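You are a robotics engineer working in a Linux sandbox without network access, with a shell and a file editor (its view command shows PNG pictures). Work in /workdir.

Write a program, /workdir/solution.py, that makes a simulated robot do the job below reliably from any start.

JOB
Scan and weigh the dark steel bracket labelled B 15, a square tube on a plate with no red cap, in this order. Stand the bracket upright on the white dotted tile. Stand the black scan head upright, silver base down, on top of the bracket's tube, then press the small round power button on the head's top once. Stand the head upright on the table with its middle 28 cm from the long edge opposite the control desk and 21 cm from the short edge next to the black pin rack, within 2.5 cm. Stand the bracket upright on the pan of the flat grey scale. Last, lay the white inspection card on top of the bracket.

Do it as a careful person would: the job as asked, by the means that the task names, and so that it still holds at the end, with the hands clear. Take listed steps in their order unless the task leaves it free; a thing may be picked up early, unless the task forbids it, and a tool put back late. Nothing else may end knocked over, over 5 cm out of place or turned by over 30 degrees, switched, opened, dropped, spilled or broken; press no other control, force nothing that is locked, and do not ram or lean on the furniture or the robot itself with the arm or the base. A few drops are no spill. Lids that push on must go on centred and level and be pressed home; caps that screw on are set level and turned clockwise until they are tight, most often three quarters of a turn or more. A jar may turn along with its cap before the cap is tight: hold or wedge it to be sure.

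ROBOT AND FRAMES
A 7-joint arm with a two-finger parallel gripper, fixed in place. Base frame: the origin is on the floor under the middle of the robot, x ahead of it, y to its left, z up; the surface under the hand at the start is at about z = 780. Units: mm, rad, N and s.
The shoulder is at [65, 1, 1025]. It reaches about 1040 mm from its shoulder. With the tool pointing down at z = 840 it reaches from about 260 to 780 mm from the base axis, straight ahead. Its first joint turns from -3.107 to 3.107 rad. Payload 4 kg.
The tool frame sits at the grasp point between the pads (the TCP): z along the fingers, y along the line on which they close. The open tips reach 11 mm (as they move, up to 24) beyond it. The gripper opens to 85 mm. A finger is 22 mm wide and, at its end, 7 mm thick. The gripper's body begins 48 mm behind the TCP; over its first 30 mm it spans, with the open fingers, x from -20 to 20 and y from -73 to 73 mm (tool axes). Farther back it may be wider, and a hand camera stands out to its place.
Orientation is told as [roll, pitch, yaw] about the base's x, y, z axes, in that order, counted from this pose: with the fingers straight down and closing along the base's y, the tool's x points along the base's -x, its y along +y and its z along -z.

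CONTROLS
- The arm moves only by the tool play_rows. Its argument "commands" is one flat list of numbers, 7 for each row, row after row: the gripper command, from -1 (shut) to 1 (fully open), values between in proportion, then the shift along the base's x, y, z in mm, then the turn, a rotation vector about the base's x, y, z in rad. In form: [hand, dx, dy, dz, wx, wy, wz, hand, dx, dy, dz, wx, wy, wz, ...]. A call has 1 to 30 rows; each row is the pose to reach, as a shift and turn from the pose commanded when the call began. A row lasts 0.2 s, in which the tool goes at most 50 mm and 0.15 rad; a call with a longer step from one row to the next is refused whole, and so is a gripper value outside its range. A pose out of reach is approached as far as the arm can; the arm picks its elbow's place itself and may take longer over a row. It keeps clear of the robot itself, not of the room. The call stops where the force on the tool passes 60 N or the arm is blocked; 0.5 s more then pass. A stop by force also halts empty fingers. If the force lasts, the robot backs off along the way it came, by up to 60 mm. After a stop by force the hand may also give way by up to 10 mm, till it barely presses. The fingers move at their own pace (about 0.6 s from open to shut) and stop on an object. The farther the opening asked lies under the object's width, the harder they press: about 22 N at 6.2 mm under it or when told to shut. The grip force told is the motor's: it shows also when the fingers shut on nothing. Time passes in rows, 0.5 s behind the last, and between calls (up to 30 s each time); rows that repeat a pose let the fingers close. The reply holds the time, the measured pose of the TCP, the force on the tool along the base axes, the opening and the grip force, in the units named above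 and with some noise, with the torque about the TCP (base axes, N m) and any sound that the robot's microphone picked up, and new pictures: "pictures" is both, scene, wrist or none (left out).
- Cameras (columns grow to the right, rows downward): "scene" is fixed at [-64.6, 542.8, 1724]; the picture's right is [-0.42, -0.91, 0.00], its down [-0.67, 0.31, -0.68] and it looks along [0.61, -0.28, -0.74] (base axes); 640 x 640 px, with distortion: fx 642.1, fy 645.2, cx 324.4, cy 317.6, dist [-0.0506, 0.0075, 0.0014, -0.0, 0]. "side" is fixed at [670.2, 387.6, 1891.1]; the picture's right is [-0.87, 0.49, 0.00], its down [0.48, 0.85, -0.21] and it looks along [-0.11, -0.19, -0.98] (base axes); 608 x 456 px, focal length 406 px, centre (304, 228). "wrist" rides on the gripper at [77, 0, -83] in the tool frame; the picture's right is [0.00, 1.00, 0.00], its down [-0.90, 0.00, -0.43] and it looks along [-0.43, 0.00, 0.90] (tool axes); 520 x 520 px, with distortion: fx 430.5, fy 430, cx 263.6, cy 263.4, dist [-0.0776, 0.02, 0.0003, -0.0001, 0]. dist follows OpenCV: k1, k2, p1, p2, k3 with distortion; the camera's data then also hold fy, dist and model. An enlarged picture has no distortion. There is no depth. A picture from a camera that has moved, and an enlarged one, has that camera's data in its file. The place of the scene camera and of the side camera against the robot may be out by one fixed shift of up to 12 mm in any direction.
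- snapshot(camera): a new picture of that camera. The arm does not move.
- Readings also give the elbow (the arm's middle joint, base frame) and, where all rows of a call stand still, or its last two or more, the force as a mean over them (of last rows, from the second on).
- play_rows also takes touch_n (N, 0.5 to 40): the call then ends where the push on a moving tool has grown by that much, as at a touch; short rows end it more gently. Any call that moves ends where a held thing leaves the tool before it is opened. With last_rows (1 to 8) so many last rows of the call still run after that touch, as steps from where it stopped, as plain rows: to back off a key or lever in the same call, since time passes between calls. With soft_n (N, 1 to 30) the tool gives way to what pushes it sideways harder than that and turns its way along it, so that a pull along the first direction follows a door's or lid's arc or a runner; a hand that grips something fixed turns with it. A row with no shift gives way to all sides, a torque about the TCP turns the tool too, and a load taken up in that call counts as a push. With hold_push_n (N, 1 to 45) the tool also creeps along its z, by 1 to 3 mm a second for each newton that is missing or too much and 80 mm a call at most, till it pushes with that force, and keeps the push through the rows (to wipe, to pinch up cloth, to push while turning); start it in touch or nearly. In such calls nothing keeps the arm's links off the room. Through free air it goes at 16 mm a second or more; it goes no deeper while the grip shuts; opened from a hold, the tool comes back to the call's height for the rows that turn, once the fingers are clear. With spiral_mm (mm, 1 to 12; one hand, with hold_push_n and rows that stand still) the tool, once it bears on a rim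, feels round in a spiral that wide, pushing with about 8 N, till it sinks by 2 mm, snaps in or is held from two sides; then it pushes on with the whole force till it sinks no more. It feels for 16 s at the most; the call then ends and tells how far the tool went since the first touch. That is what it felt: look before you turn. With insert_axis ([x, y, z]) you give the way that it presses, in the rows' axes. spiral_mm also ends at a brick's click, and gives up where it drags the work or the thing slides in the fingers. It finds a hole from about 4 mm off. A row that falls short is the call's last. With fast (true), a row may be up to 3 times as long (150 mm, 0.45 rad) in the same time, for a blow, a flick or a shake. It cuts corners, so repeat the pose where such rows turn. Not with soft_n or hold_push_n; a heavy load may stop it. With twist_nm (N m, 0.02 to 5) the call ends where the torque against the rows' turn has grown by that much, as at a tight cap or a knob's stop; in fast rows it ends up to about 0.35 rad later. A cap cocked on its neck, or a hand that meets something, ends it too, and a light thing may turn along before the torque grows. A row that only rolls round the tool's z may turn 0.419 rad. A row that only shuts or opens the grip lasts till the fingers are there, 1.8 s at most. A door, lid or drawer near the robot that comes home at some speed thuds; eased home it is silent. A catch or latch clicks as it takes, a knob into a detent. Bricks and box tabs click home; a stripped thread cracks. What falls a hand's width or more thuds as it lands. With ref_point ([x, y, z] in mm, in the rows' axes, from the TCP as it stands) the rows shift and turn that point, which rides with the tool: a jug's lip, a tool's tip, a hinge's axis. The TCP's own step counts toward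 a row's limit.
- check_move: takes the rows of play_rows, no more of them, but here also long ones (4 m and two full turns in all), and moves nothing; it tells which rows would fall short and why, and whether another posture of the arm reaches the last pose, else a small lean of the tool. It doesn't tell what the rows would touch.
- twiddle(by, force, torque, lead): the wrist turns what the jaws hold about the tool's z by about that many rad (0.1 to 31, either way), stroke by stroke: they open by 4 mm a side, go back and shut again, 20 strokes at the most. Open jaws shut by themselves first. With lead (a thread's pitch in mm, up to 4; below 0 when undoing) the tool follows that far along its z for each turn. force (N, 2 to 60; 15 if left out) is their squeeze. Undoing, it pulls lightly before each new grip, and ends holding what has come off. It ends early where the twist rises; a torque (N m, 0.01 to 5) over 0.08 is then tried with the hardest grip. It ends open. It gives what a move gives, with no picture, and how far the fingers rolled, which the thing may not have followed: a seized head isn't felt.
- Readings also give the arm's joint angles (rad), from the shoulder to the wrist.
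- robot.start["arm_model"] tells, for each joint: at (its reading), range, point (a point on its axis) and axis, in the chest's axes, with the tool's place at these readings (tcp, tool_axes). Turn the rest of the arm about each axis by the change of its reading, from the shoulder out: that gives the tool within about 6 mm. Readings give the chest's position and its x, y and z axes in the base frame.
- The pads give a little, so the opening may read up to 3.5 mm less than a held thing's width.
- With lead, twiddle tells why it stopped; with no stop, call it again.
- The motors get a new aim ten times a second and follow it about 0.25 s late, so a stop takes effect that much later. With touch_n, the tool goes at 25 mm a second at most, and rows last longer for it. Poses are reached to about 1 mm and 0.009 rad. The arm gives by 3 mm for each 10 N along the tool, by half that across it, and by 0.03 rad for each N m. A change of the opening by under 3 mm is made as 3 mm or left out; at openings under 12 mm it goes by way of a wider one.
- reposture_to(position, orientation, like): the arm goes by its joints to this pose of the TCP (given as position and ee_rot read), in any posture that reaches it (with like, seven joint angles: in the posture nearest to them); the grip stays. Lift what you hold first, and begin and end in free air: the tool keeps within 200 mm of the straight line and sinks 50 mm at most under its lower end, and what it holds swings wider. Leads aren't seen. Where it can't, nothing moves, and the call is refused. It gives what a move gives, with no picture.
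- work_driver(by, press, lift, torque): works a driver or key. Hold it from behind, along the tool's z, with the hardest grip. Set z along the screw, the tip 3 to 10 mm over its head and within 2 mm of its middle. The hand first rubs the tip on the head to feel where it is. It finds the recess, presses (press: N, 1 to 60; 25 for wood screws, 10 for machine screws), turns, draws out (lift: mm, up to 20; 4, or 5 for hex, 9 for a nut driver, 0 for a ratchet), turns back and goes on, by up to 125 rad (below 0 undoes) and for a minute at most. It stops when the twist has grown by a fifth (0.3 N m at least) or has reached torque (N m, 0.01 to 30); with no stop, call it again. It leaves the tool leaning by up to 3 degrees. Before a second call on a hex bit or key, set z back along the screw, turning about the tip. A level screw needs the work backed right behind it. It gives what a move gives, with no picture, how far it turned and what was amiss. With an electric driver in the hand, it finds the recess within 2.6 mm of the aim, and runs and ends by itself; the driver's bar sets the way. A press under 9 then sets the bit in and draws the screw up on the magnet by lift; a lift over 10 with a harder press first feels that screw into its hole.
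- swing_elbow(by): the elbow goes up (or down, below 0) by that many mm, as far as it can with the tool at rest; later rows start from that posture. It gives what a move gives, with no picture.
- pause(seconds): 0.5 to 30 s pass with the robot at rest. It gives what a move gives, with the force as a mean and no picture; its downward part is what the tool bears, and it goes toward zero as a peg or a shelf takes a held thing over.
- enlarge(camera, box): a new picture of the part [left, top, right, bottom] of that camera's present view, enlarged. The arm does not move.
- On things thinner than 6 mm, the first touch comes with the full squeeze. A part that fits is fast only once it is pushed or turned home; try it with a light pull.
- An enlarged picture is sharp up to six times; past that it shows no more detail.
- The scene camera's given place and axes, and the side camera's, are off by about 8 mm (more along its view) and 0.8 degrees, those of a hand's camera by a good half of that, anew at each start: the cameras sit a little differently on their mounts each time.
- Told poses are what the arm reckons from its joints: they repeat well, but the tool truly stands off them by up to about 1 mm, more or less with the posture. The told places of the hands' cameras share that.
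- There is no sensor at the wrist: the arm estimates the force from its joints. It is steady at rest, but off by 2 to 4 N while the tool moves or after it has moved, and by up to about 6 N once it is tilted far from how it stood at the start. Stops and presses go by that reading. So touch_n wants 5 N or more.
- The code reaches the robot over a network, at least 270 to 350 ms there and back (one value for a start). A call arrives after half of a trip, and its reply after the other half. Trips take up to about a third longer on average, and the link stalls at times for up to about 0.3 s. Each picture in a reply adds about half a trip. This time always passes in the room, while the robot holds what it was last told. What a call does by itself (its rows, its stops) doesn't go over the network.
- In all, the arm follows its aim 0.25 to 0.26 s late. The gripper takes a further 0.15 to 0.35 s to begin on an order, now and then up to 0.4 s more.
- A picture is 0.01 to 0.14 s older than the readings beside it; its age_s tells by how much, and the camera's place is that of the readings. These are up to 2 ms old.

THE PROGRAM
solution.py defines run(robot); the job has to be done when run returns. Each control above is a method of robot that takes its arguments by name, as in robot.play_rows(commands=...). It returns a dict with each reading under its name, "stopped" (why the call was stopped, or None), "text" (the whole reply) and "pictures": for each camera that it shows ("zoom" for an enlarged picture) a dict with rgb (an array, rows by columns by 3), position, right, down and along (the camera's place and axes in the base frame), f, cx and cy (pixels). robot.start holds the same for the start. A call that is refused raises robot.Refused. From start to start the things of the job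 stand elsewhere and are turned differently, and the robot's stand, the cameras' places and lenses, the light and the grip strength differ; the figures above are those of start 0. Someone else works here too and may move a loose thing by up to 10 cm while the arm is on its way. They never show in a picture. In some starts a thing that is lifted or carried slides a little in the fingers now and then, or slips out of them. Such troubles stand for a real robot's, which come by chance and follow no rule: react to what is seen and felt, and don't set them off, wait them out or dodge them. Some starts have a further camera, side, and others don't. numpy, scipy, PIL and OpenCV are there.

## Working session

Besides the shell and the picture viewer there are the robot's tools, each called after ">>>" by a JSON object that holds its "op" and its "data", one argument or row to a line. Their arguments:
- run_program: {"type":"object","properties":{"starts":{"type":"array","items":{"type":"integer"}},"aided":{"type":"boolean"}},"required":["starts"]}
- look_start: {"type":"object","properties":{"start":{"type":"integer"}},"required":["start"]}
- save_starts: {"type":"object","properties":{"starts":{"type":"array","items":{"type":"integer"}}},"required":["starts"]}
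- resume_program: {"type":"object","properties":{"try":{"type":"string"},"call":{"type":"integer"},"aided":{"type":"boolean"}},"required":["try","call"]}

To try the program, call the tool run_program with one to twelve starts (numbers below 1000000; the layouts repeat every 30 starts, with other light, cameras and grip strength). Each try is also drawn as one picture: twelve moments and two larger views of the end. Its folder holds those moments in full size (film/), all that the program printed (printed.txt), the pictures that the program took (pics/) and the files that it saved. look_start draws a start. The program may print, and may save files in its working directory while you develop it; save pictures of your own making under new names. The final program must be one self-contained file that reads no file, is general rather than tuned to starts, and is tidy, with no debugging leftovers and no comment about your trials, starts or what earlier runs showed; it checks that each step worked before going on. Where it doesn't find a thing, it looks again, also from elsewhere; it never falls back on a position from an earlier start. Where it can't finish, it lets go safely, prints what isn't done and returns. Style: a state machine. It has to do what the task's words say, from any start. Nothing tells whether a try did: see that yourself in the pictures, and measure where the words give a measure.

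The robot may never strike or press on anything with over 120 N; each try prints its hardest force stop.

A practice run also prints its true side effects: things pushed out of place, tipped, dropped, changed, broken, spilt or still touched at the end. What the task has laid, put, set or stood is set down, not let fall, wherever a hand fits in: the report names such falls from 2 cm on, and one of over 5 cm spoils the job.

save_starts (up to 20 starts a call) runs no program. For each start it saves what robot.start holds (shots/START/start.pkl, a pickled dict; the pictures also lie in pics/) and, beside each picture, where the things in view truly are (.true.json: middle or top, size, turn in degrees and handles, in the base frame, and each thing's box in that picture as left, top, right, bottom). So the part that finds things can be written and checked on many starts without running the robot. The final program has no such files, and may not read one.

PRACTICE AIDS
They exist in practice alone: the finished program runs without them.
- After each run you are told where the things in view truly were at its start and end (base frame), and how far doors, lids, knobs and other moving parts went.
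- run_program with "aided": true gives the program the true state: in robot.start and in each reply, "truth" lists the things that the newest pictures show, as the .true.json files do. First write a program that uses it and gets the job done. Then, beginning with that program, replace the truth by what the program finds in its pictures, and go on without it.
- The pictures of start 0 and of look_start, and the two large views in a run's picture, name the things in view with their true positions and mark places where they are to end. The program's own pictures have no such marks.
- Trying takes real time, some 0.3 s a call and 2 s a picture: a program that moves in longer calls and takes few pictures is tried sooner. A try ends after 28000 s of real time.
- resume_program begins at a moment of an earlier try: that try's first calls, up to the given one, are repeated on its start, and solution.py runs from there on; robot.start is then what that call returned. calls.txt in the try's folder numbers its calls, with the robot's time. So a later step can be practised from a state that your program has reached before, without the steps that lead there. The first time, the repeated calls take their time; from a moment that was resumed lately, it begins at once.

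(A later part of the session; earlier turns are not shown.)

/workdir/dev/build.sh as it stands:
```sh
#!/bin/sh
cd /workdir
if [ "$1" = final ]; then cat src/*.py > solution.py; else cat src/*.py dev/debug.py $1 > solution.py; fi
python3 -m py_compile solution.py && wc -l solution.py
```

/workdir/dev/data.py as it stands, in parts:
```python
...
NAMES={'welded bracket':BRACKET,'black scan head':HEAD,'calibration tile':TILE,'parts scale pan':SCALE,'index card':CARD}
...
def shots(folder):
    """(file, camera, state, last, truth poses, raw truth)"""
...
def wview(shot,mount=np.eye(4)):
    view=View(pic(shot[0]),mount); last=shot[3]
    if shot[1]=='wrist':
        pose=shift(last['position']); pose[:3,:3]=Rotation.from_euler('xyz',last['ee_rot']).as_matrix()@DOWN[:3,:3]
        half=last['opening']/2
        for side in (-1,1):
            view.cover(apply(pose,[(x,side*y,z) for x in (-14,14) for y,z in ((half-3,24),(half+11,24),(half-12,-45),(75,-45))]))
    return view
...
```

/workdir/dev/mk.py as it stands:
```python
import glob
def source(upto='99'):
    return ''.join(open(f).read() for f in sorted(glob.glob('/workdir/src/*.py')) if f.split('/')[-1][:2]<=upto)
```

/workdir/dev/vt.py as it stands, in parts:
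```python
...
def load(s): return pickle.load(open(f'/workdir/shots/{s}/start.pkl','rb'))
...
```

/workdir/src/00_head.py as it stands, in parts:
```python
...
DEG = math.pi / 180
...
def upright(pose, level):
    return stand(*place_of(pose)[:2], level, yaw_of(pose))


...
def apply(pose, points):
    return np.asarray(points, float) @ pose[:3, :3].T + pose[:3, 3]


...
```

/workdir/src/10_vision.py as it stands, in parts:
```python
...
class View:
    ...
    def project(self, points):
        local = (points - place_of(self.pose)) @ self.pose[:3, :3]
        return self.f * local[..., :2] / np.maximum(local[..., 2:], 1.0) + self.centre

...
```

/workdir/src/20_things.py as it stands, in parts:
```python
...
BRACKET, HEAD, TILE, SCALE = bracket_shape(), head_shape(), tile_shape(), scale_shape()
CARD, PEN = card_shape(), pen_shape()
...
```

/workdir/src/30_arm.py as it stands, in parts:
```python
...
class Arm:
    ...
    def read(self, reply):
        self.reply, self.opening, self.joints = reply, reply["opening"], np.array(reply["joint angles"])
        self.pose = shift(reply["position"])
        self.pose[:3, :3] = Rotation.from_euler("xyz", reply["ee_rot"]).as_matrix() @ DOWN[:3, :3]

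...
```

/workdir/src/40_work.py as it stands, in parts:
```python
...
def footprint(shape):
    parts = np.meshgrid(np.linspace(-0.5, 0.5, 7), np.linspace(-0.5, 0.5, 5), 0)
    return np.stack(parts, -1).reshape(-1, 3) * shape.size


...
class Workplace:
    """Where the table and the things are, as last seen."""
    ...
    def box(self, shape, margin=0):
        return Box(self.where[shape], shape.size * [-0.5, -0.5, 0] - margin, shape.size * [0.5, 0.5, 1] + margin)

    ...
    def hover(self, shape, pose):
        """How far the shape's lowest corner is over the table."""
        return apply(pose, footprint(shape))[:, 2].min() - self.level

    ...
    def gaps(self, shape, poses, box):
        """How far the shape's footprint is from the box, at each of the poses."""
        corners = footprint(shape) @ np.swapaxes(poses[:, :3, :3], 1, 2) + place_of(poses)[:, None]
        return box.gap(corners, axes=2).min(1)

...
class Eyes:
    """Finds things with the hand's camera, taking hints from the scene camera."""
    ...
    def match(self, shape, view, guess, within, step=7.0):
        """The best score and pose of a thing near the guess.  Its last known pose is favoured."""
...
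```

```bash
cd /workdir && sed -n 960,1430p solution.py
```

```text
        values = least_squares(errors, np.zeros(10), loss="soft_l1", x_scale="jac").x
        if np.percentile(np.abs(errors(values)), 75) > 1.5 or np.linalg.norm(values[:3]) > 30:
            raise Trouble("the views of the tile don't agree")
        self.mount, self.workplace.where[TILE] = unpack(values)
        self.workplace.level, self.calibrated = self.workplace.where[TILE][2, 3], True

    def find_edge(self, middle, outward):
        """The point, straight `outward` of `middle` or inward of it, where the table top ends."""
        inside = shift(middle - 40 * outward)
        self.look_at(inside, wrap(math.atan2(-outward[1], -outward[0]) - bearing(inside)), distance=330)
        view, across = self.wrist_view(), np.arange(-190.0, 190)
        best, found = 25, None
        for slant in np.linspace(-0.06, 0.06, 13):
            along = np.linspace(-130, 130, 66)[:, None] * (np.cross(Z, outward) + slant * outward)
            points = middle + across[:, None, None] * outward + along
            light, shown = sample(view.grey, view.project(points)), view.shows(points)
            shown = shown[:-4] & shown[4:]
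            drop = np.sum((light[:-4] - light[4:]) * shown, 1) / np.maximum(shown.sum(1), 40)
            if drop.max() > best:
                best, found = drop.max(), middle + (across[drop.argmax()] + 2) * outward
        if found is None:
            raise Trouble("the table's edge is out of sight")
        return found

    def measure_table(self):
        level = self.workplace.level
        left = self.find_edge(np.array([220, 550, level]), -X)
        right = self.find_edge(np.array([220, -100, level]), -X)
        end = self.find_edge(np.array([right[0] + 220, -370, level]), -Y)
        along = unit(left - right)
        self.workplace.table = stand(*(right + along * ((end - right) @ along)), math.atan2(-along[0], along[1]))


# --------------------------------------------------------------------------------- the job

TIP = 23.0                              # from the TCP to the fingertips, when nearly shut
SPINS = np.radians(np.arange(-150, 151, 30))
BOWS = (0, -70, 70, -150, 150, -250, 250)
CARD_INSET = 16.0                       # the card's middle stays this far within the table's edge

# pose: the tool in the thing's frame.  skew: how far off square the fingers come in, for reach.
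Grip = collections.namedtuple("Grip", "cost pose width skew")


def skewed(pose, angle):
    return pose @ shift(0, 0, -5) @ turn(X, angle) @ shift(0, 0, 5)


def fingertips(yaw, lean):
    """The tool with the lowest edge of its fingertips at the origin."""
    return pointing(yaw, lean) @ shift(-11 * np.sign(lean), 0, -TIP)


def head_grips(*skews):
    """The head is taken over its middle from the button's end, which keeps clear of its lever."""
    return [Grip((lean - 35) / 20 + abs(skew) / 2, shift(0, 0, 122 + abs(skew) / 3) @ pointing(0, lean * DEG),
                 74.0, skew * DEG) for lean in (35, 45) for skew in skews]


BRACKET_GRIPS = [Grip(abs(lean) / 40, shift(TUBE - 22 * Z) @ pointing(quarter * math.pi / 2, lean * DEG), 57.5, 0.0)
                 for quarter in range(4) for lean in (0, -15, 15, -30, 30, -42, 42)]
HEAD_GRIPS, FAR_HEAD_GRIPS = head_grips(0), head_grips(0, -3, 3, -6, 6, -9, 9, -12, 12, -15, 15)


class State(enum.Enum):
    CALIBRATE = "calibrate the hand's camera"
    MEASURE_TABLE = "measure the table's edges"
    SURVEY = "find the things"
    BRACKET_TO_TILE = "stand the bracket on the tile"
    HEAD_INTO_REACH = "slide the scan head to where the arm can lift it"
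    HEAD_TO_BRACKET = "stand the scan head on the bracket"
    PRESS_BUTTON = "press the power button"
    HEAD_TO_TABLE = "stand the scan head on its spot on the table"
    BRACKET_TO_SCALE = "stand the bracket on the scale"
    CARD_TO_TABLE = "slide the fallen card down onto the table"
    CARD_TO_EDGE = "slide the card over the table's edge"
    CARD_TO_BRACKET = "lay the card on the bracket"
    FINAL_CHECK = "check the result"
    DONE = "done"


class Job:
    """The state machine.  Each state's method does its step, checks it and names the next state."""

    TRIES = 10
    STEPS = (State.BRACKET_TO_TILE, State.HEAD_TO_BRACKET, State.PRESS_BUTTON, State.HEAD_TO_TABLE,
             State.BRACKET_TO_SCALE, State.CARD_TO_BRACKET, State.FINAL_CHECK)
    AFTER_TROUBLE = {State.HEAD_INTO_REACH: State.HEAD_TO_BRACKET, State.CARD_TO_TABLE: State.CARD_TO_EDGE,
                     State.CARD_TO_BRACKET: State.CARD_TO_EDGE}

    def __init__(self, robot):
        self.arm, self.workplace = Arm(robot), Workplace()
        self.pilot = Pilot(self.arm, Kinematics(robot.start))
        self.eyes = Eyes(self.arm, self.pilot, self.workplace)
        self.where = self.workplace.where
        self.lamps_before, self.clicked, self.press_force = None, False, 9
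        self.doubted = np.eye(4)

    def run(self, state=State.CALIBRATE):
        visits = collections.Counter()
        while state is not State.DONE:
            visits[state] += 1
            if visits[state] > self.TRIES:
                ahead = list(State)[list(State).index(state):]
                print(f"Not done: {'; '.join(step.value for step in ahead if step in self.STEPS)}.")
                return
            try:
                state = getattr(self, state.name.lower())()
            except (Trouble, self.arm.robot.Refused) as trouble:
                print(f"Could not {state.value}: {trouble}.")
                self.back_off()
                state = self.AFTER_TROUBLE.get(state, state)
        print("The job is done.")

    # States

    def calibrate(self):
        self.eyes.find(TILE)
        self.eyes.calibrate()
        return State.MEASURE_TABLE

    def measure_table(self):
        self.eyes.measure_table()
        return State.SURVEY

    def survey(self):
        for shape in (HEAD, BRACKET, SCALE, CARD):
            if shape not in self.where:
                self.eyes.find(shape)
        with contextlib.suppress(OutOfReach):
            self.eyes.look_for_pen()
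        return State.BRACKET_TO_TILE

    def bracket_to_tile(self):
        if not self.workplace.stands_on(BRACKET, TILE):
            self.eyes.find(TILE)
        self.stand_on(BRACKET, BRACKET_GRIPS, apply(self.where[TILE], TILE.size[2] * Z), within=10)
        return State.HEAD_TO_BRACKET

    def head_into_reach(self):
        def ways():
            head = self.where[HEAD]
            for nearer, aside, spin in itertools.product(range(50, 211, 40), range(-80, 81, 40), SPINS[4:-4]):
                goal = shift(-nearer, aside, 0) @ head @ turn(Z, spin)
                crowding = self.workplace.crowding(HEAD, curve(head, goal, spin, 0))
                if crowding.max() < max(crowding[0] + 0.05, 0.7):
                    too_far = max(apart(goal, shift(SHOULDER)) - 570, 0)
                    yield too_far / 15 + apart(goal, head) / 100 + abs(spin) + 3 * crowding[-1], goal, spin, 0

        self.transfer(HEAD, FAR_HEAD_GRIPS, ways, slide=True)
        return State.HEAD_TO_BRACKET

    def head_to_bracket(self):
        if not self.workplace.stands_on(HEAD, BRACKET):
            self.eyes.find(BRACKET)
        if not self.workplace.stands_on(BRACKET, TILE):
            return State.BRACKET_TO_TILE
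        try:
            self.stand_on(HEAD, HEAD_GRIPS, apply(self.where[BRACKET], TUBE), within=8, seat=SEAT)
        except OutOfReach:
            return State.HEAD_INTO_REACH
        return State.PRESS_BUTTON

    def press_button(self):
        def path_for(option):
            press = self.where[HEAD] @ shift(BUTTON) @ fingertips(*option)
            return [standoff(press, Eyes.FAR - 40), standoff(press, Eyes.NEAR), raised(press, 35), press]

        options = [(abs(yaw) / 60, (yaw * DEG, 15 * DEG)) for yaw in (0, -25, 25, 50)]
        far, near, ready, press = path_for(self.approach(HEAD, lambda: options, path_for))
        if self.lamps_before is None:
            self.lamps_before = self.eyes.lamps_lit()
        elif self.clicked or self.eyes.lamps_lit() != self.lamps_before:
            return State.HEAD_TO_TABLE
        if not self.workplace.stands_on(HEAD, BRACKET):
            return State.HEAD_TO_BRACKET
        self.arm.set_opening(SHUT)
        self.close_in(HEAD, ready)
        self.arm.move(raised(press, 10), speed=40)
        self.arm.feel(raised(press, -7), self.press_force, speed=4)
        self.clicked = "click" in self.arm.reply["text"]
        self.press_force = min(self.press_force + 3, 15)
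        self.arm.move(ready, near, speed=80)
        self.arm.set_opening(OPEN)
        switched = self.eyes.lamps_lit() != self.lamps_before
        self.arm.move(far)
        if not (switched or self.clicked):
            raise Trouble("the button did not click and the lamps are as before")
        return State.HEAD_TO_TABLE

    def head_to_table(self):
        self.stand_on(HEAD, HEAD_GRIPS, self.head_spot(), within=6)
        return State.FINAL_CHECK if self.workplace.stands_on(CARD, BRACKET) else State.BRACKET_TO_SCALE

    def bracket_to_scale(self):
        if not self.workplace.stands_on(BRACKET, SCALE):
            self.eyes.find(SCALE)
        self.stand_on(BRACKET, BRACKET_GRIPS, apply(self.where[SCALE], PAN), within=10)
        return State.CARD_TO_EDGE

    def card_to_table(self):
        self.slide_card(self.card_way_down())
        return State.CARD_TO_TABLE if self.card_is_propped() else State.CARD_TO_EDGE

    def card_to_edge(self):
        self.eyes.find(CARD)
        if self.workplace.stands_on(CARD, BRACKET):
            return State.FINAL_CHECK
        if self.card_is_propped():
            return State.CARD_TO_TABLE
        goal = self.card_goal()
        for _ in range(9):
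            if (abs(self.card_inset(self.where[CARD]) - CARD_INSET) < 5.5 and apart(self.where[CARD], goal) < 40
                    and abs(wrap(yaw_of(self.where[CARD]) - yaw_of(goal), math.pi)) < 12 * DEG):
                return State.CARD_TO_BRACKET
            self.slide_card(goal)
        raise Trouble("the card does not follow the fingers")

    def card_to_bracket(self):
        def path_for(option):
            return self.card_path(self.where[CARD], *option)

        self.eyes.find(BRACKET)
        if not self.workplace.stands_on(BRACKET, SCALE):
            return State.BRACKET_TO_SCALE
        option = self.approach(CARD, lambda: self.card_options(self.where[CARD]), path_for)
        if self.card_inset(self.where[CARD]) > CARD_INSET + 10:
            raise Trouble("the card does not stand out over the table's edge")
        self.arm.set_opening(30)
        _, _, ready, pinch, *route, lay, clear, away = path_for(option)
        self.arm.move(ready, speed=80)
        if self.arm.feel(pinch, 8, speed=20):
            raise Trouble("the fingers met something")
        with self.holding(CARD, 2.5, 1.5, pinch, route):
            self.arm.move(route[0], speed=50)
            self.arm.move(*route[1:], speed=110)
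            self.arm.move(lay, speed=30)
        self.arm.set_opening(36)
        self.arm.move(clear, speed=50)
        self.arm.move(away)
        self.arm.set_opening(OPEN)
        return State.FINAL_CHECK

    def final_check(self):
        self.eyes.find(CARD)
        if not self.workplace.stands_on(CARD, BRACKET):
            return State.CARD_TO_EDGE
        self.eyes.find(HEAD)
        if np.linalg.norm(place_of(self.where[HEAD]) - self.head_spot()) > 10:
            return State.HEAD_TO_TABLE
        return State.DONE

    # Moves that several states share

    def head_spot(self):
        return apply(self.workplace.table, [*HEAD_SPOT, 0])

    def back_off(self):
        with contextlib.suppress(Trouble, self.arm.robot.Refused):
            self.arm.set_opening(min(self.arm.opening + 22, OPEN))
            clear = backed(self.arm.pose, 60)
            self.arm.move(clear, standoff(raised(clear, 120), 0), speed=80)
            self.arm.set_opening(OPEN)

    def approach(self, shape, options, path_for, load=0.0):
        """Goes to the second pose of the best option's path, looking at the thing on the way."""
        for _ in range(4):
            expected = self.where[shape]
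            option = self.pilot.begin(options(), path_for, self.workplace.obstacles(),
                                      self.workplace.obstacles(shape), load)
            if not self.eyes.sight(shape):
                self.eyes.find(shape)
            elif not differs(expected, self.where[shape]):
                far, near = path_for(option)[:2]
                self.arm.move(near)
                if self.eyes.sight(shape) and not differs(expected, self.where[shape]):
                    return option
                self.arm.move(far)
        raise Trouble(f"the {shape.name} is not where it was seen")

    def close_in(self, shape, ready):
        """Moves close to a thing for a last look.  The same pose of it is not doubted twice."""
        self.arm.move(ready, speed=100)
        if not self.eyes.confirm(shape) and differs(self.doubted, self.where[shape]):
            self.doubted = self.where[shape]
            raise Trouble(f"the {shape.name} is not where it was seen")

    def stand_on(self, shape, grips, spot, within, seat=np.zeros(3)):
        """Stands a thing with its `seat` on the spot, and checks that it is within that distance."""
        def ways():
            return [(abs(spin) / 3 + abs(bow) / 200, stand(*spot, yaw_of(self.where[shape]) + spin) @ shift(-seat),
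                     spin, bow) for spin in SPINS for bow in BOWS]

        self.transfer(shape, grips, ways)
        if np.linalg.norm(apply(self.where[shape], seat) - spot) > within:
            raise Trouble(f"the {shape.name} stands off its place")

    def transfer(self, shape, grips, ways, slide=False):
        """Carries or slides a thing by one of the (cost, goal, spin, bow) ways, and looks at it."""
        def route_for(*way):
            if slide:
                return raised(curve(self.where[shape], *way), 5)
            return self.workplace.carry_route(shape, self.where[shape], *way)

        def options():
            rated = [(cost + route_for(*way)[:, 2, 3].mean() / 15, way) for cost, *way in ways()]
            return [(grip.cost + cost, (grip, *way)) for grip in grips for cost, way in rated]

        def path_for(option):
            grip, goal, spin, bow = option
            take, put = skewed(self.where[shape] @ grip.pose, grip.skew), goal @ grip.pose
            route = [skewed(pose @ grip.pose, grip.skew * max(1 - index / 18, 0))
                     for index, pose in enumerate(route_for(goal, spin, bow))]
            return [standoff(take, Eyes.FAR), standoff(take, Eyes.NEAR), standoff(take, 50, 722), take,
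                    *route, put, backed(put, 55), standoff(put, Eyes.FAR - 40)]

        option = self.approach(shape, options, path_for, 0.0 if slide else WEIGHTS[shape])
        grip = option[0]
        _, _, ready, take, *route, put, clear, away = path_for(option)
        self.close_in(shape, ready)
        if self.arm.feel(take, 10, speed=20):
            raise Trouble("the fingers met something")
        with self.holding(shape, grip.width, 4.5 + 35 * abs(grip.skew), take, route):
            self.arm.move(route[0], speed=40)
            self.arm.move(*route[1:], speed=40 if slide else 110)
            if not self.arm.feel(raised(put, -12), 8):
                raise Trouble("there is nothing to set it on")
        self.arm.set_opening(OPEN)
        self.arm.move(clear, speed=60)
        self.arm.move(away)
        self.eyes.locate(shape)

    @contextlib.contextmanager
    def holding(self, shape, width, within, take, route):
        """Grips a thing and keeps track of it.  In case of trouble it is put back where it was."""
        def held():
            return abs(self.arm.opening - width) < within

        self.arm.set_opening(SHUT)
        if not held():
            raise Trouble(f"the {shape.name} is not between the fingers")
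        in_hand = np.linalg.inv(take) @ self.where[shape]
        try:
            yield
        except (Trouble, self.arm.robot.Refused):
            self.arm.set_opening(SHUT)
            if held():
                reached = int(np.argmin([apart(pose, self.arm.pose) for pose in route]))
                self.arm.glide(*route[reached::-1], speed=80)
                self.arm.feel(raised(take, -8), 8)
            raise
        finally:
            pose = self.arm.pose @ in_hand
            self.where[shape] = upright(pose, max(self.workplace.ground(shape, place_of(pose)), self.workplace.level))
            self.workplace.handled.add(shape)

    # The card

    def card_inset(self, card):
        return apply(np.linalg.inv(self.workplace.table), place_of(card))[0]

    def card_is_propped(self):
        return self.where[CARD][2, 3] > self.workplace.level + 3

    def card_way_down(self):
        """The nearest open place on the table for a card that has fallen on the tile or the scale."""
        card, workplace = self.where[CARD], self.workplace
        if card[2, 0] > 0:
            card = card @ turn(Z, math.pi)      # its x then runs downhill
        tare = Box(self.where[SCALE], TARE - 12, TARE + 12)
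        loose = [workplace.box(shape) for shape in (BRACKET, HEAD, PEN) if shape in self.where]
        for distance, heading in itertools.product(range(40, 190, 20), range(0, 360, 15)):
            way = turn(Z, heading * DEG)[:3, 0]
            poses = curve(card, shift(distance * way) @ card, 0, 0)
            to_tare, *to_loose = [workplace.gaps(CARD, poses, box) for box in [tare, *loose]]
            # A leaning card stays over the button, not on it, as long as it goes downhill.
            spares_tare = to_tare.min() > 0 or way @ card[:3, 2] > 0.08 and np.diff(to_tare).min() >= 0
            if (spares_tare and all(gap[3:].min() > min(gap[0], 5) for gap in to_loose)
                    and workplace.crowding(CARD, poses)[-1] < 0.4 and self.card_inset(poses[-1]) > CARD_INSET):
                return poses[-1]
        raise Trouble("the card can't be slid from there without pressing or pushing something")

    def card_path(self, card, heading, side, spin, bow):
        """Pinches the card's overhang from `heading`, and lays it on the tube turned by `spin`."""
        start = stand(*place_of(card), yaw_of(self.workplace.table) + heading)
        tips = np.clip((self.card_inset(card) + 5 + 11 * abs(math.sin(heading))) / math.cos(heading), 44, 55)
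        grip = shift(-tips - TIP, 0, 2) @ turn(Y, math.pi / 2) @ turn(Z, side * math.pi / 2)
        goal = shift(apply(self.where[BRACKET], TUBE))
        route = self.workplace.carry_route(CARD, start @ shift(44, 0, 0), goal, spin, bow)
        route[:, 2, 3] = np.maximum(route[:, 2, 3], self.workplace.level + 105)
        dip = turn(Y, 5 * DEG)
        lay = stand(*place_of(goal) + 3 * Z, yaw_of(route[-1])) @ dip @ grip
        return [start @ turn(Y, 55 * DEG) @ backed(grip, 200), start @ turn(Y, 35 * DEG) @ backed(grip, 90),
                start @ backed(grip, 45), start @ grip, *route @ dip @ grip, lay,
                shift(-60 * route[-1][:3, 0]) @ lay, shift(-60 * route[-1][:3, 0] + 180 * Z) @ lay]

    def card_options(self, card, headings=range(-45, 46, 15), spins=SPINS[2:-2], bows=BOWS[:5]):
        axis = wrap(yaw_of(card) - yaw_of(self.workplace.table), math.pi)
        return [(abs(heading * DEG - axis) + abs(spin) / 4 + abs(bow) / 200, (heading * DEG, side, spin, bow))
                for heading in headings if abs(heading * DEG - axis) < 33 * DEG
                for side in (-1, 1) for spin in spins for bow in bows]

    def slide_routes(self, goal):
        """(cost, bow, poses) for sliding the card to the goal, with its inner end toward +x."""
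        spin = wrap(yaw_of(goal) - yaw_of(self.where[CARD]), math.pi)
        start = stand(*place_of(self.where[CARD]), yaw_of(goal) - spin)
        routes = []
        for bow in BOWS[:5] if apart(start, goal) > 100 and not self.card_is_propped() else [0]:
            poses = curve(start, goal, spin, bow)
            crowding = np.sum(self.workplace.crowding(CARD, poses) ** 2)
            routes.append((abs(bow) / 150 + abs(spin) / 3 + crowding, bow, poses))
        return sorted(routes, key=lambda route: route[0])

    def card_goal(self):
        """A pose at the table's edge that the card can be slid to, and taken from."""
        table = self.workplace.table
        along = apply(np.linalg.inv(table), place_of(self.where[CARD]))[1]
        options = []
        for aside, heading in itertools.product(range(-160, 401, 80), (-45, -15, 15, 30, 45)):
            goal = table @ stand(CARD_INSET, along + aside, 0, 0.55 * heading * DEG)
            cost = abs(aside) / 200 + self.slide_routes(goal)[0][0]
            options += [(cost + more, (goal, *option))
                        for more, option in self.card_options(goal, [heading], SPINS[3:-3:2], [0])]
        room = self.workplace.obstacles(CARD)
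        plans = self.pilot.rank(options, lambda option: self.card_path(*option), room, room)
        if not plans:
            raise OutOfReach("the arm can't take the card anywhere along the edge")
        return plans[0].option[0]

    def slide_card(self, goal):
        """One stroke of the fingertips, which slides the card toward the goal."""
        # A leaning card follows best when it is pressed just below the edge that props it up.
        height = self.where[CARD][2, 3] - self.workplace.level
        touch = shift(np.clip(4 * (height - 12), -10, 24) if self.card_is_propped() else 24, 0, CARD.size[2])

        def path_for(option):
            poses = self.slide_routes(goal)[0][2]
            length = np.linalg.norm(np.diff(place_of(poses), axis=0), axis=1).sum()
            poses = poses[np.linspace(0, 21 if length < 190 else 21 * 140 / length, 8).astype(int)]
            stroke = poses @ touch @ fingertips(*option)
            return [standoff(stroke[0], Eyes.FAR - 40), standoff(stroke[0], Eyes.NEAR), raised(stroke[0], 25),
                    *stroke, raised(stroke[-1], 20), standoff(stroke[-1], Eyes.FAR - 40)]

        options = [(abs(lean) / 15, (yaw * DEG, lean * DEG)) for yaw in range(0, 360, 30)
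                   for lean in (0, -10, 10, -20, 20, -30, 30, -40, 40, -50)]
        option = self.approach(CARD, lambda: options, path_for)
        self.arm.set_opening(34)
        _, _, ready, *stroke, _, away = path_for(option)
        self.close_in(CARD, ready)
        if not self.arm.feel(raised(stroke[0], -height - 14), 6):
            raise Trouble("the fingers did not reach the card")
        self.arm.play([self.arm.pose] * 3, hold_push_n=12)
        sunk = self.arm.pose[2, 3] - stroke[0][2, 3]
        self.arm.glide(*[raised(pose, sunk) for pose in stroke[1:]], speed=45, hold_push_n=12)
        self.where[CARD] = stroke[-1] @ np.linalg.inv(touch @ fingertips(*option))
        self.arm.glide(raised(self.arm.pose, 20), speed=50)
        self.arm.set_opening(OPEN)
        self.arm.move(away)
        self.eyes.locate(CARD)


def run(robot):
    Job(robot).run()
```

```bash
cd /workdir && cat dev/data.py; ls runs | tail -80 | tr '\n' ' '; ls runs/022* runs/027* | head -60
```

```text
"""Loads the pictures of runs with their truth."""
import sys,glob,pickle,json,time; sys.path.insert(0,'/workdir/dev')
from mk import source
exec(source('40'))
np.set_printoptions(precision=2,suppress=True,linewidth=200)
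cv2.setNumThreads(1)
NAMES={'welded bracket':BRACKET,'black scan head':HEAD,'calibration tile':TILE,'parts scale pan':SCALE,'index card':CARD}
def pic(f):
    d=json.load(open(f[:-4]+'.json')); d['rgb']=cv2.imread(f)[:,:,::-1].copy(); return d
def tpose(t):
    sh=NAMES[t['name']]; c=t.get('centre',t.get('top'))
    return stand(c[0],c[1]+(18 if sh is SCALE else 0),t['foot_top_z'][0] if 'foot_top_z' in t else 780,t['yaw']*DEG)@shift(-8.75*(sh is BRACKET),0,0)
def shots(folder):
    """(file, camera, state, last, truth poses, raw truth)"""
    if not folder.startswith('/'): folder=glob.glob(f'/workdir/runs/{int(folder.split(":")[0]):03d}_start{folder.split(":")[1]}')[0]
    S=pickle.load(open(folder+'/shots.pkl','rb'))
    files=[f for f in sorted(glob.glob(folder+'/pics/*.png')) if not f.split('/')[-1].startswith('000_') and f[-9:]!='_zoom.png' and __import__('os').path.exists(f[:-4]+'.json')]
    out=[]; i=0
    for s in S:
        for j in range(i,len(files)):
            d=json.load(open(files[j][:-4]+'.json'))
            if files[j].endswith(s[0]+'.png') and np.allclose(d['position'],s[1],atol=0.06):
                out.append((files[j],s[0],s[3],s[4],{NAMES[k]:tpose(t) for k,t in s[5].items()},s[5])); i=j+1; break
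    return out
def wview(shot,mount=np.eye(4)):
    view=View(pic(shot[0]),mount); last=shot[3]
    if shot[1]=='wrist':
        pose=shift(last['position']); pose[:3,:3]=Rotation.from_euler('xyz',last['ee_rot']).as_matrix()@DOWN[:3,:3]
        half=last['opening']/2
        for side in (-1,1):
            view.cover(apply(pose,[(x,side*y,z) for x in (-14,14) for y,z in ((half-3,24),(half+11,24),(half-12,-45),(75,-45))]))
    return view
def draw(im,shape,pose,view,col=(0,0,255),k=1):
    p,n,t,w=shape.edges(pose,view)
    for (u,v) in view.project(apply(pose,p)): cv2.circle(im,(int((u+.5)*k),int((v+.5)*k)),1,col,-1)
016_start27 016_start4 017_start100 017_start102 017_start103 017_start104 017_start105 017_start92 017_start93 017_start95 017_start96 017_start97 017_start98 017_start99 018_start106 018_start107 018_start108 018_start109 018_start110 018_start111 018_start112 018_start113 019_start110 020_start110 021_start102 021_start103 021_start110 021_start114 021_start115 021_start116 021_start118 021_start119 021_start121 022_start130 022_start137 023_start126 023_start139 023_start141 023_start149 024_start139 025_start139 026_start139 027_start139 028_start149 029_start141 030_start126 031_start200 031_start201 031_start202 031_start203 031_start204 031_start205 031_start206 031_start207 031_start208 031_start209 032_start1210 032_start1211 032_start1212 032_start1213 032_start1214 032_start1215 032_start1216 032_start1217 032_start1218 032_start1219 033_start1216 033_start1218 034_start4500 034_start4501 034_start4502 034_start4503 034_start4504 034_start4505 034_start4506 034_start4507 034_start4508 034_start4509 035_start4505 036_start4505 runs/022_start130:
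calls.txt
film
film.png
log.txt
mount.npy
pics
printed.txt
shots.pkl
solution.py

runs/022_start137:
calls.txt
film
film.png
log.txt
mount.npy
pics
printed.txt
shots.pkl
solution.py

runs/027_start139:
calls.txt
film
film.png
log.txt
pics
printed.txt
shots.pkl
solution.py
```

```bash
cd /workdir && export OMP_NUM_THREADS=1 OPENBLAS_NUM_THREADS=1; cat > dev/x2.py <<'E'
exec(open('/workdir/dev/data.py').read())
for f in ['22:130','22:137','23:126','23:139','23:141','23:149','27:139','28:149','29:141','30:126']:
    try: S=shots(f)
    except Exception as e: print(f,e); continue
    seen=set()
    for i,s in enumerate(S):
        for k,t in s[5].items():
            if k in ('welded bracket','black scan head','index card'):
                tilt=t.get('tilt')
                key=(k,str({a:b for a,b in t.items() if a not in('box',)})[:0],tuple(np.round(t.get('centre',t.get('top')),0)))
                if key not in seen:
                    seen.add(key)
                    ft=t.get('foot_top_z')
                    if ft and ft[1]-ft[0] > {'welded bracket':72.5,'black scan head':200,'index card':4}[k]:
                        print(f,i,s[1],s[2],k,t.get('centre'),ft,{a:b for a,b in t.items() if a not in('box','centre','foot_top_z','name','size')})
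E
python3 dev/x2.py; cat dev/drops.py | head -80
```

```text
22:130 22 wrist bracket_to_tile welded bracket [305.0, 95.0, 829.0] [780.0, 878.0] {'yaw': 112.0, 'tilt': 13}
22:130 25 wrist bracket_to_tile welded bracket [307.0, 44.0, 823.0] [780.0, 867.0] {'yaw': 106.0, 'tilt': 9}
22:130 41 wrist bracket_to_scale welded bracket [486.0, 217.0, 824.0] [780.0, 867.0] {'yaw': 104.0, 'tilt': 12}
22:130 46 wrist bracket_to_scale welded bracket [493.0, 313.0, 825.0] [780.0, 870.0] {'yaw': 118.0, 'tilt': 10}
22:130 56 wrist bracket_to_tile welded bracket [379.0, 194.0, 824.0] [780.0, 869.0] {'yaw': 96.0, 'tilt': 14}
22:130 65 wrist bracket_to_scale welded bracket [340.0, 235.0, 826.0] [780.0, 872.0] {'yaw': 96.0, 'tilt': 11}
22:130 74 wrist bracket_to_tile welded bracket [508.0, 285.0, 825.0] [780.0, 870.0] {'yaw': 91.0, 'tilt': 15}
22:130 88 wrist bracket_to_scale welded bracket [508.0, 292.0, 825.0] [780.0, 870.0] {'yaw': 90.0, 'tilt': 15}
22:137 28 wrist bracket_to_tile welded bracket [370.0, 154.0, 825.0] [780.0, 869.0] {'yaw': -109.0, 'tilt': 9}
22:137 32 wrist bracket_to_tile welded bracket [372.0, 153.0, 825.0] [780.0, 869.0] {'yaw': -109.0, 'tilt': 9}
22:137 41 wrist bracket_to_scale welded bracket [437.0, 244.0, 832.0] [796.0, 869.0] {'yaw': -112.0, 'tilt': 1}
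22:137 50 wrist bracket_to_tile welded bracket [450.0, 243.0, 833.0] [796.0, 869.0] {'yaw': -112.0, 'tilt': 2}
22:137 77 wrist bracket_to_scale welded bracket [443.0, 240.0, 833.0] [796.0, 869.0] {'yaw': -114.0, 'tilt': 1}
23:126 22 wrist bracket_to_tile welded bracket [377.0, 205.0, 824.0] [780.0, 868.0] {'yaw': -131.0, 'tilt': 13}
23:126 52 wrist bracket_to_scale welded bracket [438.0, 306.0, 825.0] [780.0, 870.0] {'yaw': -124.0, 'tilt': 14}
23:126 74 wrist card_to_edge index card [542.0, 431.0, 798.0] [778.0, 817.0] {'yaw': 149.0, 'tilt': 14}
23:126 79 wrist card_to_edge index card [496.0, 429.0, 791.0] [778.0, 804.0] {'yaw': 151.0, 'tilt': 9}
23:126 85 wrist card_to_edge index card [483.0, 431.0, 790.0] [778.0, 801.0] {'yaw': 151.0, 'tilt': 8}
23:126 114 wrist card_to_edge index card [521.0, 443.0, 794.0] [778.0, 809.0] {'yaw': 159.0, 'tilt': 11}
23:139 22 wrist bracket_to_tile welded bracket [305.0, 179.0, 824.0] [780.0, 868.0] {'yaw': -2.0, 'tilt': 13}
23:139 52 wrist bracket_to_scale welded bracket [576.0, 351.0, 826.0] [780.0, 871.0] {'yaw': -3.0, 'tilt': 12}
23:139 77 wrist card_to_edge index card [582.0, 458.0, 793.0] [778.0, 807.0] {'yaw': 175.0, 'tilt': 11}
23:141 22 wrist bracket_to_tile welded bracket [382.0, 111.0, 825.0] [780.0, 869.0] {'yaw': -67.0, 'tilt': 14}
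23:141 48 wrist head_to_table black scan head [587.0, 78.0, 877.0] [775.0, 980.0] {'yaw': -92.0, 'tilt': 11}
23:141 99 wrist card_to_edge index card [527.0, 315.0, 792.0] [778.0, 807.0] {'yaw': 151.0, 'tilt': 10}
23:149 22 wrist bracket_to_tile welded bracket [270.0, 252.0, 826.0] [780.0, 871.0] {'yaw': 125.0, 'tilt': 10}
23:149 53 wrist bracket_to_scale welded bracket [335.0, 340.0, 827.0] [780.0, 875.0] {'yaw': 129.0, 'tilt': 12}
23:149 74 wrist card_to_edge index card [394.0, 422.0, 790.0] [778.0, 801.0] {'yaw': 168.0, 'tilt': 9}
23:149 99 wrist card_to_edge index card [438.0, 401.0, 797.0] [778.0, 815.0] {'yaw': 151.0, 'tilt': 13}
27:139 0 scene  index card [582.0, 458.0, 793.0] [778.0, 807.0] {'yaw': 175.0, 'tilt': 11}
27:139 21 wrist card_to_edge index card [574.0, 462.0, 792.0] [778.0, 805.0] {'yaw': 177.0, 'tilt': 11}
27:139 26 wrist card_to_edge index card [564.0, 471.0, 790.0] [778.0, 802.0] {'yaw': 179.0, 'tilt': 10}
28:149 0 scene  index card [438.0, 401.0, 797.0] [778.0, 815.0] {'yaw': 151.0, 'tilt': 13}
28:149 21 wrist card_to_table index card [431.0, 410.0, 795.0] [778.0, 812.0] {'yaw': 151.0, 'tilt': 12}
28:149 25 wrist card_to_table index card [429.0, 412.0, 795.0] [778.0, 811.0] {'yaw': 152.0, 'tilt': 12}
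28:149 29 wrist card_to_table index card [423.0, 418.0, 794.0] [778.0, 810.0] {'yaw': 153.0, 'tilt': 11}
28:149 33 wrist card_to_table index card [417.0, 429.0, 793.0] [778.0, 807.0] {'yaw': 152.0, 'tilt': 12}
28:149 37 wrist card_to_table index card [410.0, 436.0, 792.0] [778.0, 805.0] {'yaw': 153.0, 'tilt': 11}
28:149 41 wrist card_to_table index card [404.0, 446.0, 790.0] [778.0, 802.0] {'yaw': 152.0, 'tilt': 10}
29:141 0 scene  index card [527.0, 315.0, 792.0] [778.0, 807.0] {'yaw': 151.0, 'tilt': 10}
29:141 13 wrist card_to_table index card [522.0, 318.0, 792.0] [778.0, 805.0] {'yaw': 152.0, 'tilt': 10}
29:141 17 wrist card_to_table index card [519.0, 322.0, 792.0] [778.0, 805.0] {'yaw': 152.0, 'tilt': 9}
29:141 21 wrist card_to_table index card [516.0, 325.0, 791.0] [778.0, 804.0] {'yaw': 153.0, 'tilt': 9}
29:141 25 wrist card_to_table index card [506.0, 327.0, 790.0] [778.0, 802.0] {'yaw': 154.0, 'tilt': 8}
30:126 0 scene  index card [521.0, 443.0, 794.0] [778.0, 809.0] {'yaw': 159.0, 'tilt': 11}
30:126 15 wrist card_to_table index card [511.0, 454.0, 792.0] [778.0, 806.0] {'yaw': 162.0, 'tilt': 10}
30:126 19 wrist card_to_table index card [504.0, 458.0, 792.0] [778.0, 805.0] {'yaw': 162.0, 'tilt': 10}
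30:126 23 wrist card_to_table index card [496.0, 466.0, 791.0] [778.0, 803.0] {'yaw': 162.0, 'tilt': 10}
30:126 27 wrist card_to_table index card [485.0, 473.0, 789.0] [778.0, 799.0] {'yaw': 163.0, 'tilt': 8}


# ---- practice only: lets the carried thing fall over an edge, again and again
def _run(robot):
    job, rng = Job(robot), np.random.default_rng(int(abs(robot.start['position'][0]) * 10))
    move, todo = Arm.move, {'n': 0}

    def dropping(self, *poses, **options):
        if len(poses) > 10 and self.asked_opening == SHUT and todo['n']:
            shape = todo['shape']
            in_hand = np.linalg.inv(self.pose) @ upright(job.where[shape], 0)
            things = np.array([p @ np.linalg.inv(todo['grip']) for p in poses])
            boxes = [job.workplace.box(s) for s in (TILE, SCALE)]
            ks = [k for k, p in enumerate(things) if any(4 < b.gap(place_of(p), axes=2) < 45 for b in boxes)
                  and (shape is BRACKET or job.workplace.gaps(HEAD, p[None], job.workplace.box(BRACKET))[0] > 0)]
            if shape is HEAD:
                ks = [k for k, p in enumerate(things) if job.workplace.gaps(HEAD, p[None], job.workplace.box(BRACKET))[0] > 0 and k > 3]
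            if shape is CARD:
                ks = [k for k, p in enumerate(things) if any(b.gap(place_of(p), axes=2) < 25 for b in boxes) and apart(p, job.where[BRACKET]) > 80]
            if ks:
                todo['n'] -= 1
                move(self, *poses[:rng.choice(ks) + 1], **options)
                self.set_opening(min(self.opening + 9, OPEN))
                if shape is CARD:
                    self.glide(backed(self.pose, 40), speed=200)
                print('DROPPED', shape.name)
                raise Trouble('dropped')
        return move(self, *poses, **options)
    Arm.move = dropping
    holding = Job.holding

    @contextlib.contextmanager
    def hold(self, shape, width, within, take, route):
        todo['shape'], todo['grip'] = shape, np.linalg.inv(self.where[shape]) @ take
        set_opening = self.arm.set_opening
        with holding(self, shape, width, within, take, route):
            self.arm.set_opening = lambda o: set_opening(o if o else self.arm.opening)
            try:
                yield
            finally:
                if self.arm.asked_opening == SHUT:
                    del self.arm.set_opening
    Job.holding = hold

    def attempt(name):
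        for _ in range(5):
            try:
                return getattr(job, name)()
            except (Trouble, robot.Refused) as e:
                print('Could not', name, e)
                job.arm.__dict__.pop('set_opening', None)
                job.back_off()
                if 'nowhere' in str(e) or 'from there' in str(e):
                    raise SystemError
    try:
        for name in ('calibrate', 'measure_table', 'survey'):
            attempt(name)
        for name, todo['n'] in PLAN:
            attempt(name)
        for _ in range(3):
            todo['n'] = 1
            print('CARD ROUND')
            while attempt('card_to_edge') is State.CARD_TO_EDGE:
                pass
            with contextlib.suppress(Trouble):
                job.card_to_bracket()
            job.arm.__dict__.pop('set_opening', None)
            job.back_off()
        job.run(State.CARD_TO_EDGE)
    except SystemError:
        pass


PLAN = [('bracket_to_tile', 1), ('head_to_bracket', 1), ('head_to_table', 2), ('bracket_to_scale', 1)]
```

```bash
cd /workdir && export OMP_NUM_THREADS=1 OPENBLAS_NUM_THREADS=1; cat > dev/x3.py <<'E'
exec(open('/workdir/dev/data.py').read())
import os
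def old_leans(self, shape, pose):
    gap = min(self.gaps(shape, pose[None], self.box(other))[0] for other in (TILE, SCALE))
    tilt = math.acos(min(pose[2, 2], 1))
    return gap < 3 and -5 < self.hover(shape, pose) < 24 and 2.5 * DEG < tilt < 35 * DEG
new_leans=Workplace.leans
for f,mf in [(a,a) for a in sys.argv[1:]]:
    S=shots(f); folder=os.path.dirname(os.path.dirname(S[0][0]))
    mp=folder+'/mount.npy'
    if not os.path.exists(mp): mp=glob.glob('/workdir/runs/023_start'+f.split(':')[1])[0]+'/mount.npy'
    mount=np.load(mp); where={}; last={}
    for i,s in enumerate(S):
        for sh,p in s[4].items():
            where[sh]=p
        if s[1]!='wrist' or TILE not in where or SCALE not in where: continue
        for k,t in s[5].items():
            sh=NAMES[k]
            if sh in (BRACKET,HEAD,CARD) and t.get('tilt',0)>4:
                view=wview(s,mount); c=np.array(t['centre'])
                if np.abs(view.project(c)-260).max()>140: continue
                key=(k,tuple(c)); last[key]=last.get(key,0)+1
                if last[key]>2: continue
                w=Workplace(); w.where.update({a:(upright(b,780) if a in (TILE,SCALE) else b) for a,b in where.items()}); w.handled.add(sh)
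                e=Eyes(None,None,w); e.calibrated=True
                guess=upright(where[sh],780); w.where[sh]=guess
                out=[]
                for fn in (old_leans,new_leans):
                    Workplace.leans=fn
                    m,p=e.match(sh,wview(s,mount),guess,130)
                    cc=apply(p,[8.75*(sh is BRACKET),0,sh.size[2]/2])
                    foot=apply(p,footprint(sh)); props=[w.box(TILE),w.box(SCALE)]
                    sunk=max(((b.top-foot[:,2])*(b.gap(foot,axes=2)==0)).max() for b in props)
                    out.append(f'm {m:.2f} err {np.round(cc-c)} tilt {math.acos(min(p[2,2],1))/DEG:.0f} sunk {sunk:.1f}')
                print(f,i,sh.name,'true tilt',t['tilt'],'|',out[0],'|','same' if out[0]==out[1] else out[1],flush=True)
E
(timeout 550 python3 dev/x3.py 22:130 22:137 23:126 27:139 29:141 > /tmp/a.txt 2>&1 &  timeout 550 python3 dev/x3.py 23:139 23:141 23:149 28:149 30:126 > /tmp/b.txt 2>&1; wait); cat /tmp/a.txt /tmp/b.txt
```

```text
22:130 22 bracket true tilt 13 | m 0.57 err [3. 5. 4.] tilt 13 sunk -0.0 | same
22:130 23 bracket true tilt 13 | m 0.56 err [4. 2. 2.] tilt 12 sunk -0.0 | same
22:130 25 bracket true tilt 9 | m 0.45 err [3. 4. 2.] tilt 8 sunk -0.0 | same
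22:130 26 bracket true tilt 9 | m 0.63 err [3. 6. 4.] tilt 9 sunk -0.0 | same
22:130 41 bracket true tilt 12 | m 0.63 err [ 3.  2. -1.] tilt 9 sunk 1.3 | same
22:130 42 bracket true tilt 12 | m 0.57 err [ 2.  1. -0.] tilt 11 sunk 0.0 | same
22:130 46 bracket true tilt 10 | m 0.54 err [3. 2. 1.] tilt 10 sunk 0.0 | same
22:130 47 bracket true tilt 10 | m 0.67 err [1. 1. 1.] tilt 10 sunk 0.0 | same
22:130 57 bracket true tilt 14 | m 0.66 err [-1.  3.  1.] tilt 13 sunk -0.0 | same
22:130 58 bracket true tilt 14 | m 0.72 err [1. 5. 4.] tilt 14 sunk -0.0 | same
22:130 66 bracket true tilt 11 | m 0.52 err [ 1. -1. -0.] tilt 9 sunk 0.4 | same
22:130 67 bracket true tilt 11 | m 0.51 err [ 1.  1. -3.] tilt 10 sunk 2.1 | same
22:130 75 bracket true tilt 15 | m 0.51 err [ 5. -1. -3.] tilt 7 sunk 5.5 | same
22:130 76 bracket true tilt 15 | m 0.78 err [-3.  0.  4.] tilt 17 sunk 0.0 | same
22:130 88 bracket true tilt 15 | m 0.71 err [3. 1. 1.] tilt 15 sunk 0.1 | same
22:130 89 bracket true tilt 15 | m 0.76 err [-2.  0.  3.] tilt 16 sunk 0.0 | same
22:137 28 bracket true tilt 9 | m 0.72 err [-0.  0. -1.] tilt 8 sunk 1.6 | same
22:137 29 bracket true tilt 9 | m 0.71 err [-0. -2. -0.] tilt 9 sunk 0.3 | same
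22:137 32 bracket true tilt 9 | m 0.72 err [-0.  0. -2.] tilt 8 sunk 1.9 | same
22:137 33 bracket true tilt 9 | m 0.78 err [-0. -1. -0.] tilt 10 sunk 0.2 | same
23:126 22 bracket true tilt 13 | m 0.62 err [-0.  3.  2.] tilt 13 sunk 0.0 | same
23:126 23 bracket true tilt 13 | m 0.71 err [-1.  0.  0.] tilt 12 sunk 0.0 | same
23:126 53 bracket true tilt 14 | m 0.65 err [-1. -0.  0.] tilt 13 sunk 0.0 | same
23:126 54 bracket true tilt 14 | m 0.67 err [-1. -4.  2.] tilt 16 sunk 0.0 | same
23:126 74 card true tilt 14 | m 0.52 err [  7.  -8. -17.] tilt 0 sunk 18.0 | same
23:126 75 card true tilt 14 | m 0.92 err [ 0. -0.  0.] tilt 14 sunk 0.0 | same
23:126 79 card true tilt 9 | m 0.90 err [ 0.  1. -0.] tilt 9 sunk 0.0 | same
23:126 80 card true tilt 9 | m 0.79 err [1. 0. 1.] tilt 9 sunk 0.0 | same
23:126 85 card true tilt 8 | m 0.90 err [-0.  0.  1.] tilt 7 sunk 0.0 | same
23:126 86 card true tilt 8 | m 0.87 err [1. 1. 0.] tilt 7 sunk 0.0 | same
23:126 114 card true tilt 11 | m 0.66 err [1. 0. 1.] tilt 11 sunk 0.0 | same
23:126 115 card true tilt 11 | m 0.91 err [0. 0. 1.] tilt 11 sunk 0.0 | same
27:139 9 card true tilt 11 | m 0.68 err [-0.  2.  1.] tilt 11 sunk 0.0 | same
27:139 15 card true tilt 11 | m 0.68 err [-0.  1.  2.] tilt 12 sunk 0.0 | same
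27:139 21 card true tilt 11 | m 0.94 err [-1.  0. -0.] tilt 11 sunk 0.0 | same
27:139 22 card true tilt 11 | m 0.72 err [-0.  2.  2.] tilt 11 sunk 0.0 | same
27:139 26 card true tilt 10 | m 0.89 err [-2.  0.  2.] tilt 9 sunk 0.0 | same
27:139 27 card true tilt 10 | m 0.75 err [-0.  1.  2.] tilt 10 sunk 0.0 | same
29:141 5 card true tilt 10 | m 0.94 err [ 0. -4.  2.] tilt 11 sunk 0.0 | same
29:141 7 card true tilt 10 | m 0.82 err [ 2. -0.  2.] tilt 10 sunk 0.0 | same
29:141 13 card true tilt 10 | m 0.95 err [-1.  0.  1.] tilt 9 sunk 0.0 | same
29:141 14 card true tilt 10 | m 0.90 err [-1.  0.  3.] tilt 8 sunk 0.0 | same
29:141 17 card true tilt 9 | m 0.95 err [-1.  0.  0.] tilt 9 sunk 0.0 | same
29:141 18 card true tilt 9 | m 0.93 err [-0. -0.  1.] tilt 8 sunk 0.0 | same
29:141 21 card true tilt 9 | m 0.95 err [-1. -0.  1.] tilt 9 sunk 0.0 | same
29:141 22 card true tilt 9 | m 0.93 err [-1. -0.  3.] tilt 8 sunk 0.0 | same
29:141 25 card true tilt 8 | m 0.94 err [-0. -0.  3.] tilt 7 sunk 0.0 | same
29:141 26 card true tilt 8 | m 0.94 err [-0. -0.  2.] tilt 8 sunk 0.0 | same
23:139 22 bracket true tilt 13 | m 0.69 err [ 0.  4. -0.] tilt 9 sunk 0.0 | same
23:139 23 bracket true tilt 13 | m 0.73 err [-0.  2.  1.] tilt 13 sunk -0.0 | same
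23:139 52 bracket true tilt 12 | m 0.71 err [2. 2. 3.] tilt 11 sunk -0.0 | same
23:139 53 bracket true tilt 12 | m 0.65 err [1. 1. 4.] tilt 11 sunk -0.0 | same
23:139 77 card true tilt 11 | m 0.68 err [-0.  1.  1.] tilt 12 sunk 0.0 | same
23:141 22 bracket true tilt 14 | m 0.63 err [5. 3. 2.] tilt 16 sunk -0.0 | same
23:141 23 bracket true tilt 14 | m 0.42 err [  8.   5. -10.] tilt 0 sunk 16.0 | same
23:141 48 scan head true tilt 11 | m 0.77 err [ 0. -5. 16.] tilt 12 sunk 0.0 | same
23:141 49 scan head true tilt 11 | m 0.63 err [-0. -6.  9.] tilt 6 sunk 4.8 | same
23:141 99 card true tilt 10 | m 0.74 err [1. 1. 2.] tilt 11 sunk 0.0 | same
23:149 22 bracket true tilt 10 | m 0.62 err [-0.  4.  2.] tilt 10 sunk -0.0 | same
23:149 23 bracket true tilt 10 | m 0.66 err [-1.  0. -4.] tilt 7 sunk 5.2 | same
23:149 53 bracket true tilt 12 | m 0.63 err [ 1.  0. -5.] tilt 6 sunk 8.1 | m 0.61 err [ 2.  1. -3.] tilt 9 sunk 5.7
23:149 54 bracket true tilt 12 | m 0.66 err [ 1. -1.  3.] tilt 12 sunk -0.0 | same
23:149 74 card true tilt 9 | m 0.83 err [-0.  0.  1.] tilt 9 sunk 0.0 | same
23:149 75 card true tilt 9 | m 0.93 err [-0. -1.  1.] tilt 9 sunk 0.0 | same
23:149 99 card true tilt 13 | m 0.77 err [-0. -0.  1.] tilt 14 sunk 0.0 | same
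28:149 3 card true tilt 13 | m 0.95 err [ 1. -0.  1.] tilt 13 sunk -0.0 | same
28:149 9 card true tilt 13 | m 0.94 err [ 1. -0.  1.] tilt 13 sunk -0.0 | same
28:149 21 card true tilt 12 | m 0.80 err [-1. -1.  2.] tilt 13 sunk 0.0 | same
28:149 22 card true tilt 12 | m 0.94 err [-1. -1.  1.] tilt 12 sunk 0.0 | same
28:149 25 card true tilt 12 | m 0.95 err [-1. -1.  2.] tilt 12 sunk 0.0 | same
28:149 26 card true tilt 12 | m 0.92 err [-1. -0.  1.] tilt 12 sunk 0.0 | same
28:149 29 card true tilt 11 | m 0.94 err [-1. -1.  1.] tilt 12 sunk 0.0 | same
28:149 30 card true tilt 11 | m 0.94 err [-1. -1.  1.] tilt 11 sunk 0.0 | same
28:149 33 card true tilt 12 | m 0.94 err [-1. -1.  1.] tilt 12 sunk 0.0 | same
28:149 34 card true tilt 12 | m 0.94 err [-1. -1.  2.] tilt 12 sunk 0.0 | same
28:149 37 card true tilt 11 | m 0.94 err [-1. -1.  2.] tilt 11 sunk 0.0 | same
28:149 38 card true tilt 11 | m 0.93 err [-1. -1.  0.] tilt 11 sunk 0.0 | same
28:149 41 card true tilt 10 | m 0.93 err [-1. -1.  2.] tilt 10 sunk 0.0 | same
28:149 42 card true tilt 10 | m 0.93 err [-1. -1.  3.] tilt 10 sunk 0.0 | same
30:126 9 card true tilt 11 | m 0.67 err [0. 0. 2.] tilt 12 sunk 0.0 | same
30:126 11 card true tilt 11 | m 0.76 err [-0. -1.  2.] tilt 12 sunk 0.0 | same
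30:126 15 card true tilt 10 | m 0.86 err [0. 1. 2.] tilt 10 sunk 0.0 | same
30:126 16 card true tilt 10 | m 0.90 err [-0.  1.  2.] tilt 11 sunk 0.0 | same
30:126 19 card true tilt 10 | m 0.94 err [-1.  0.  1.] tilt 10 sunk 0.0 | same
30:126 20 card true tilt 10 | m 0.92 err [-1.  1.  2.] tilt 9 sunk 0.0 | same
30:126 23 card true tilt 10 | m 0.91 err [-0.  0.  1.] tilt 10 sunk 0.0 | same
30:126 24 card true tilt 10 | m 0.87 err [0. 0. 2.] tilt 10 sunk 0.0 | same
30:126 27 card true tilt 8 | m 0.89 err [-0.  0.  2.] tilt 8 sunk 0.0 | same
30:126 28 card true tilt 8 | m 0.90 err [-0.  0.  1.] tilt 9 sunk 0.0 | same
```

```bash
cd /workdir && sh dev/build.sh final && cp solution.py dev/final_v3.py && md5sum solution.py && python3 dev/unused.py
```

```text
1423 solution.py
6360e87b390a429d21c9e99a76fc5672  solution.py
def survey
def bracket_to_tile
def head_into_reach
def head_to_bracket
def press_button
def head_to_table
def bracket_to_scale
def card_to_table
def card_to_edge
def card_to_bracket
def final_check
[]
[]
```

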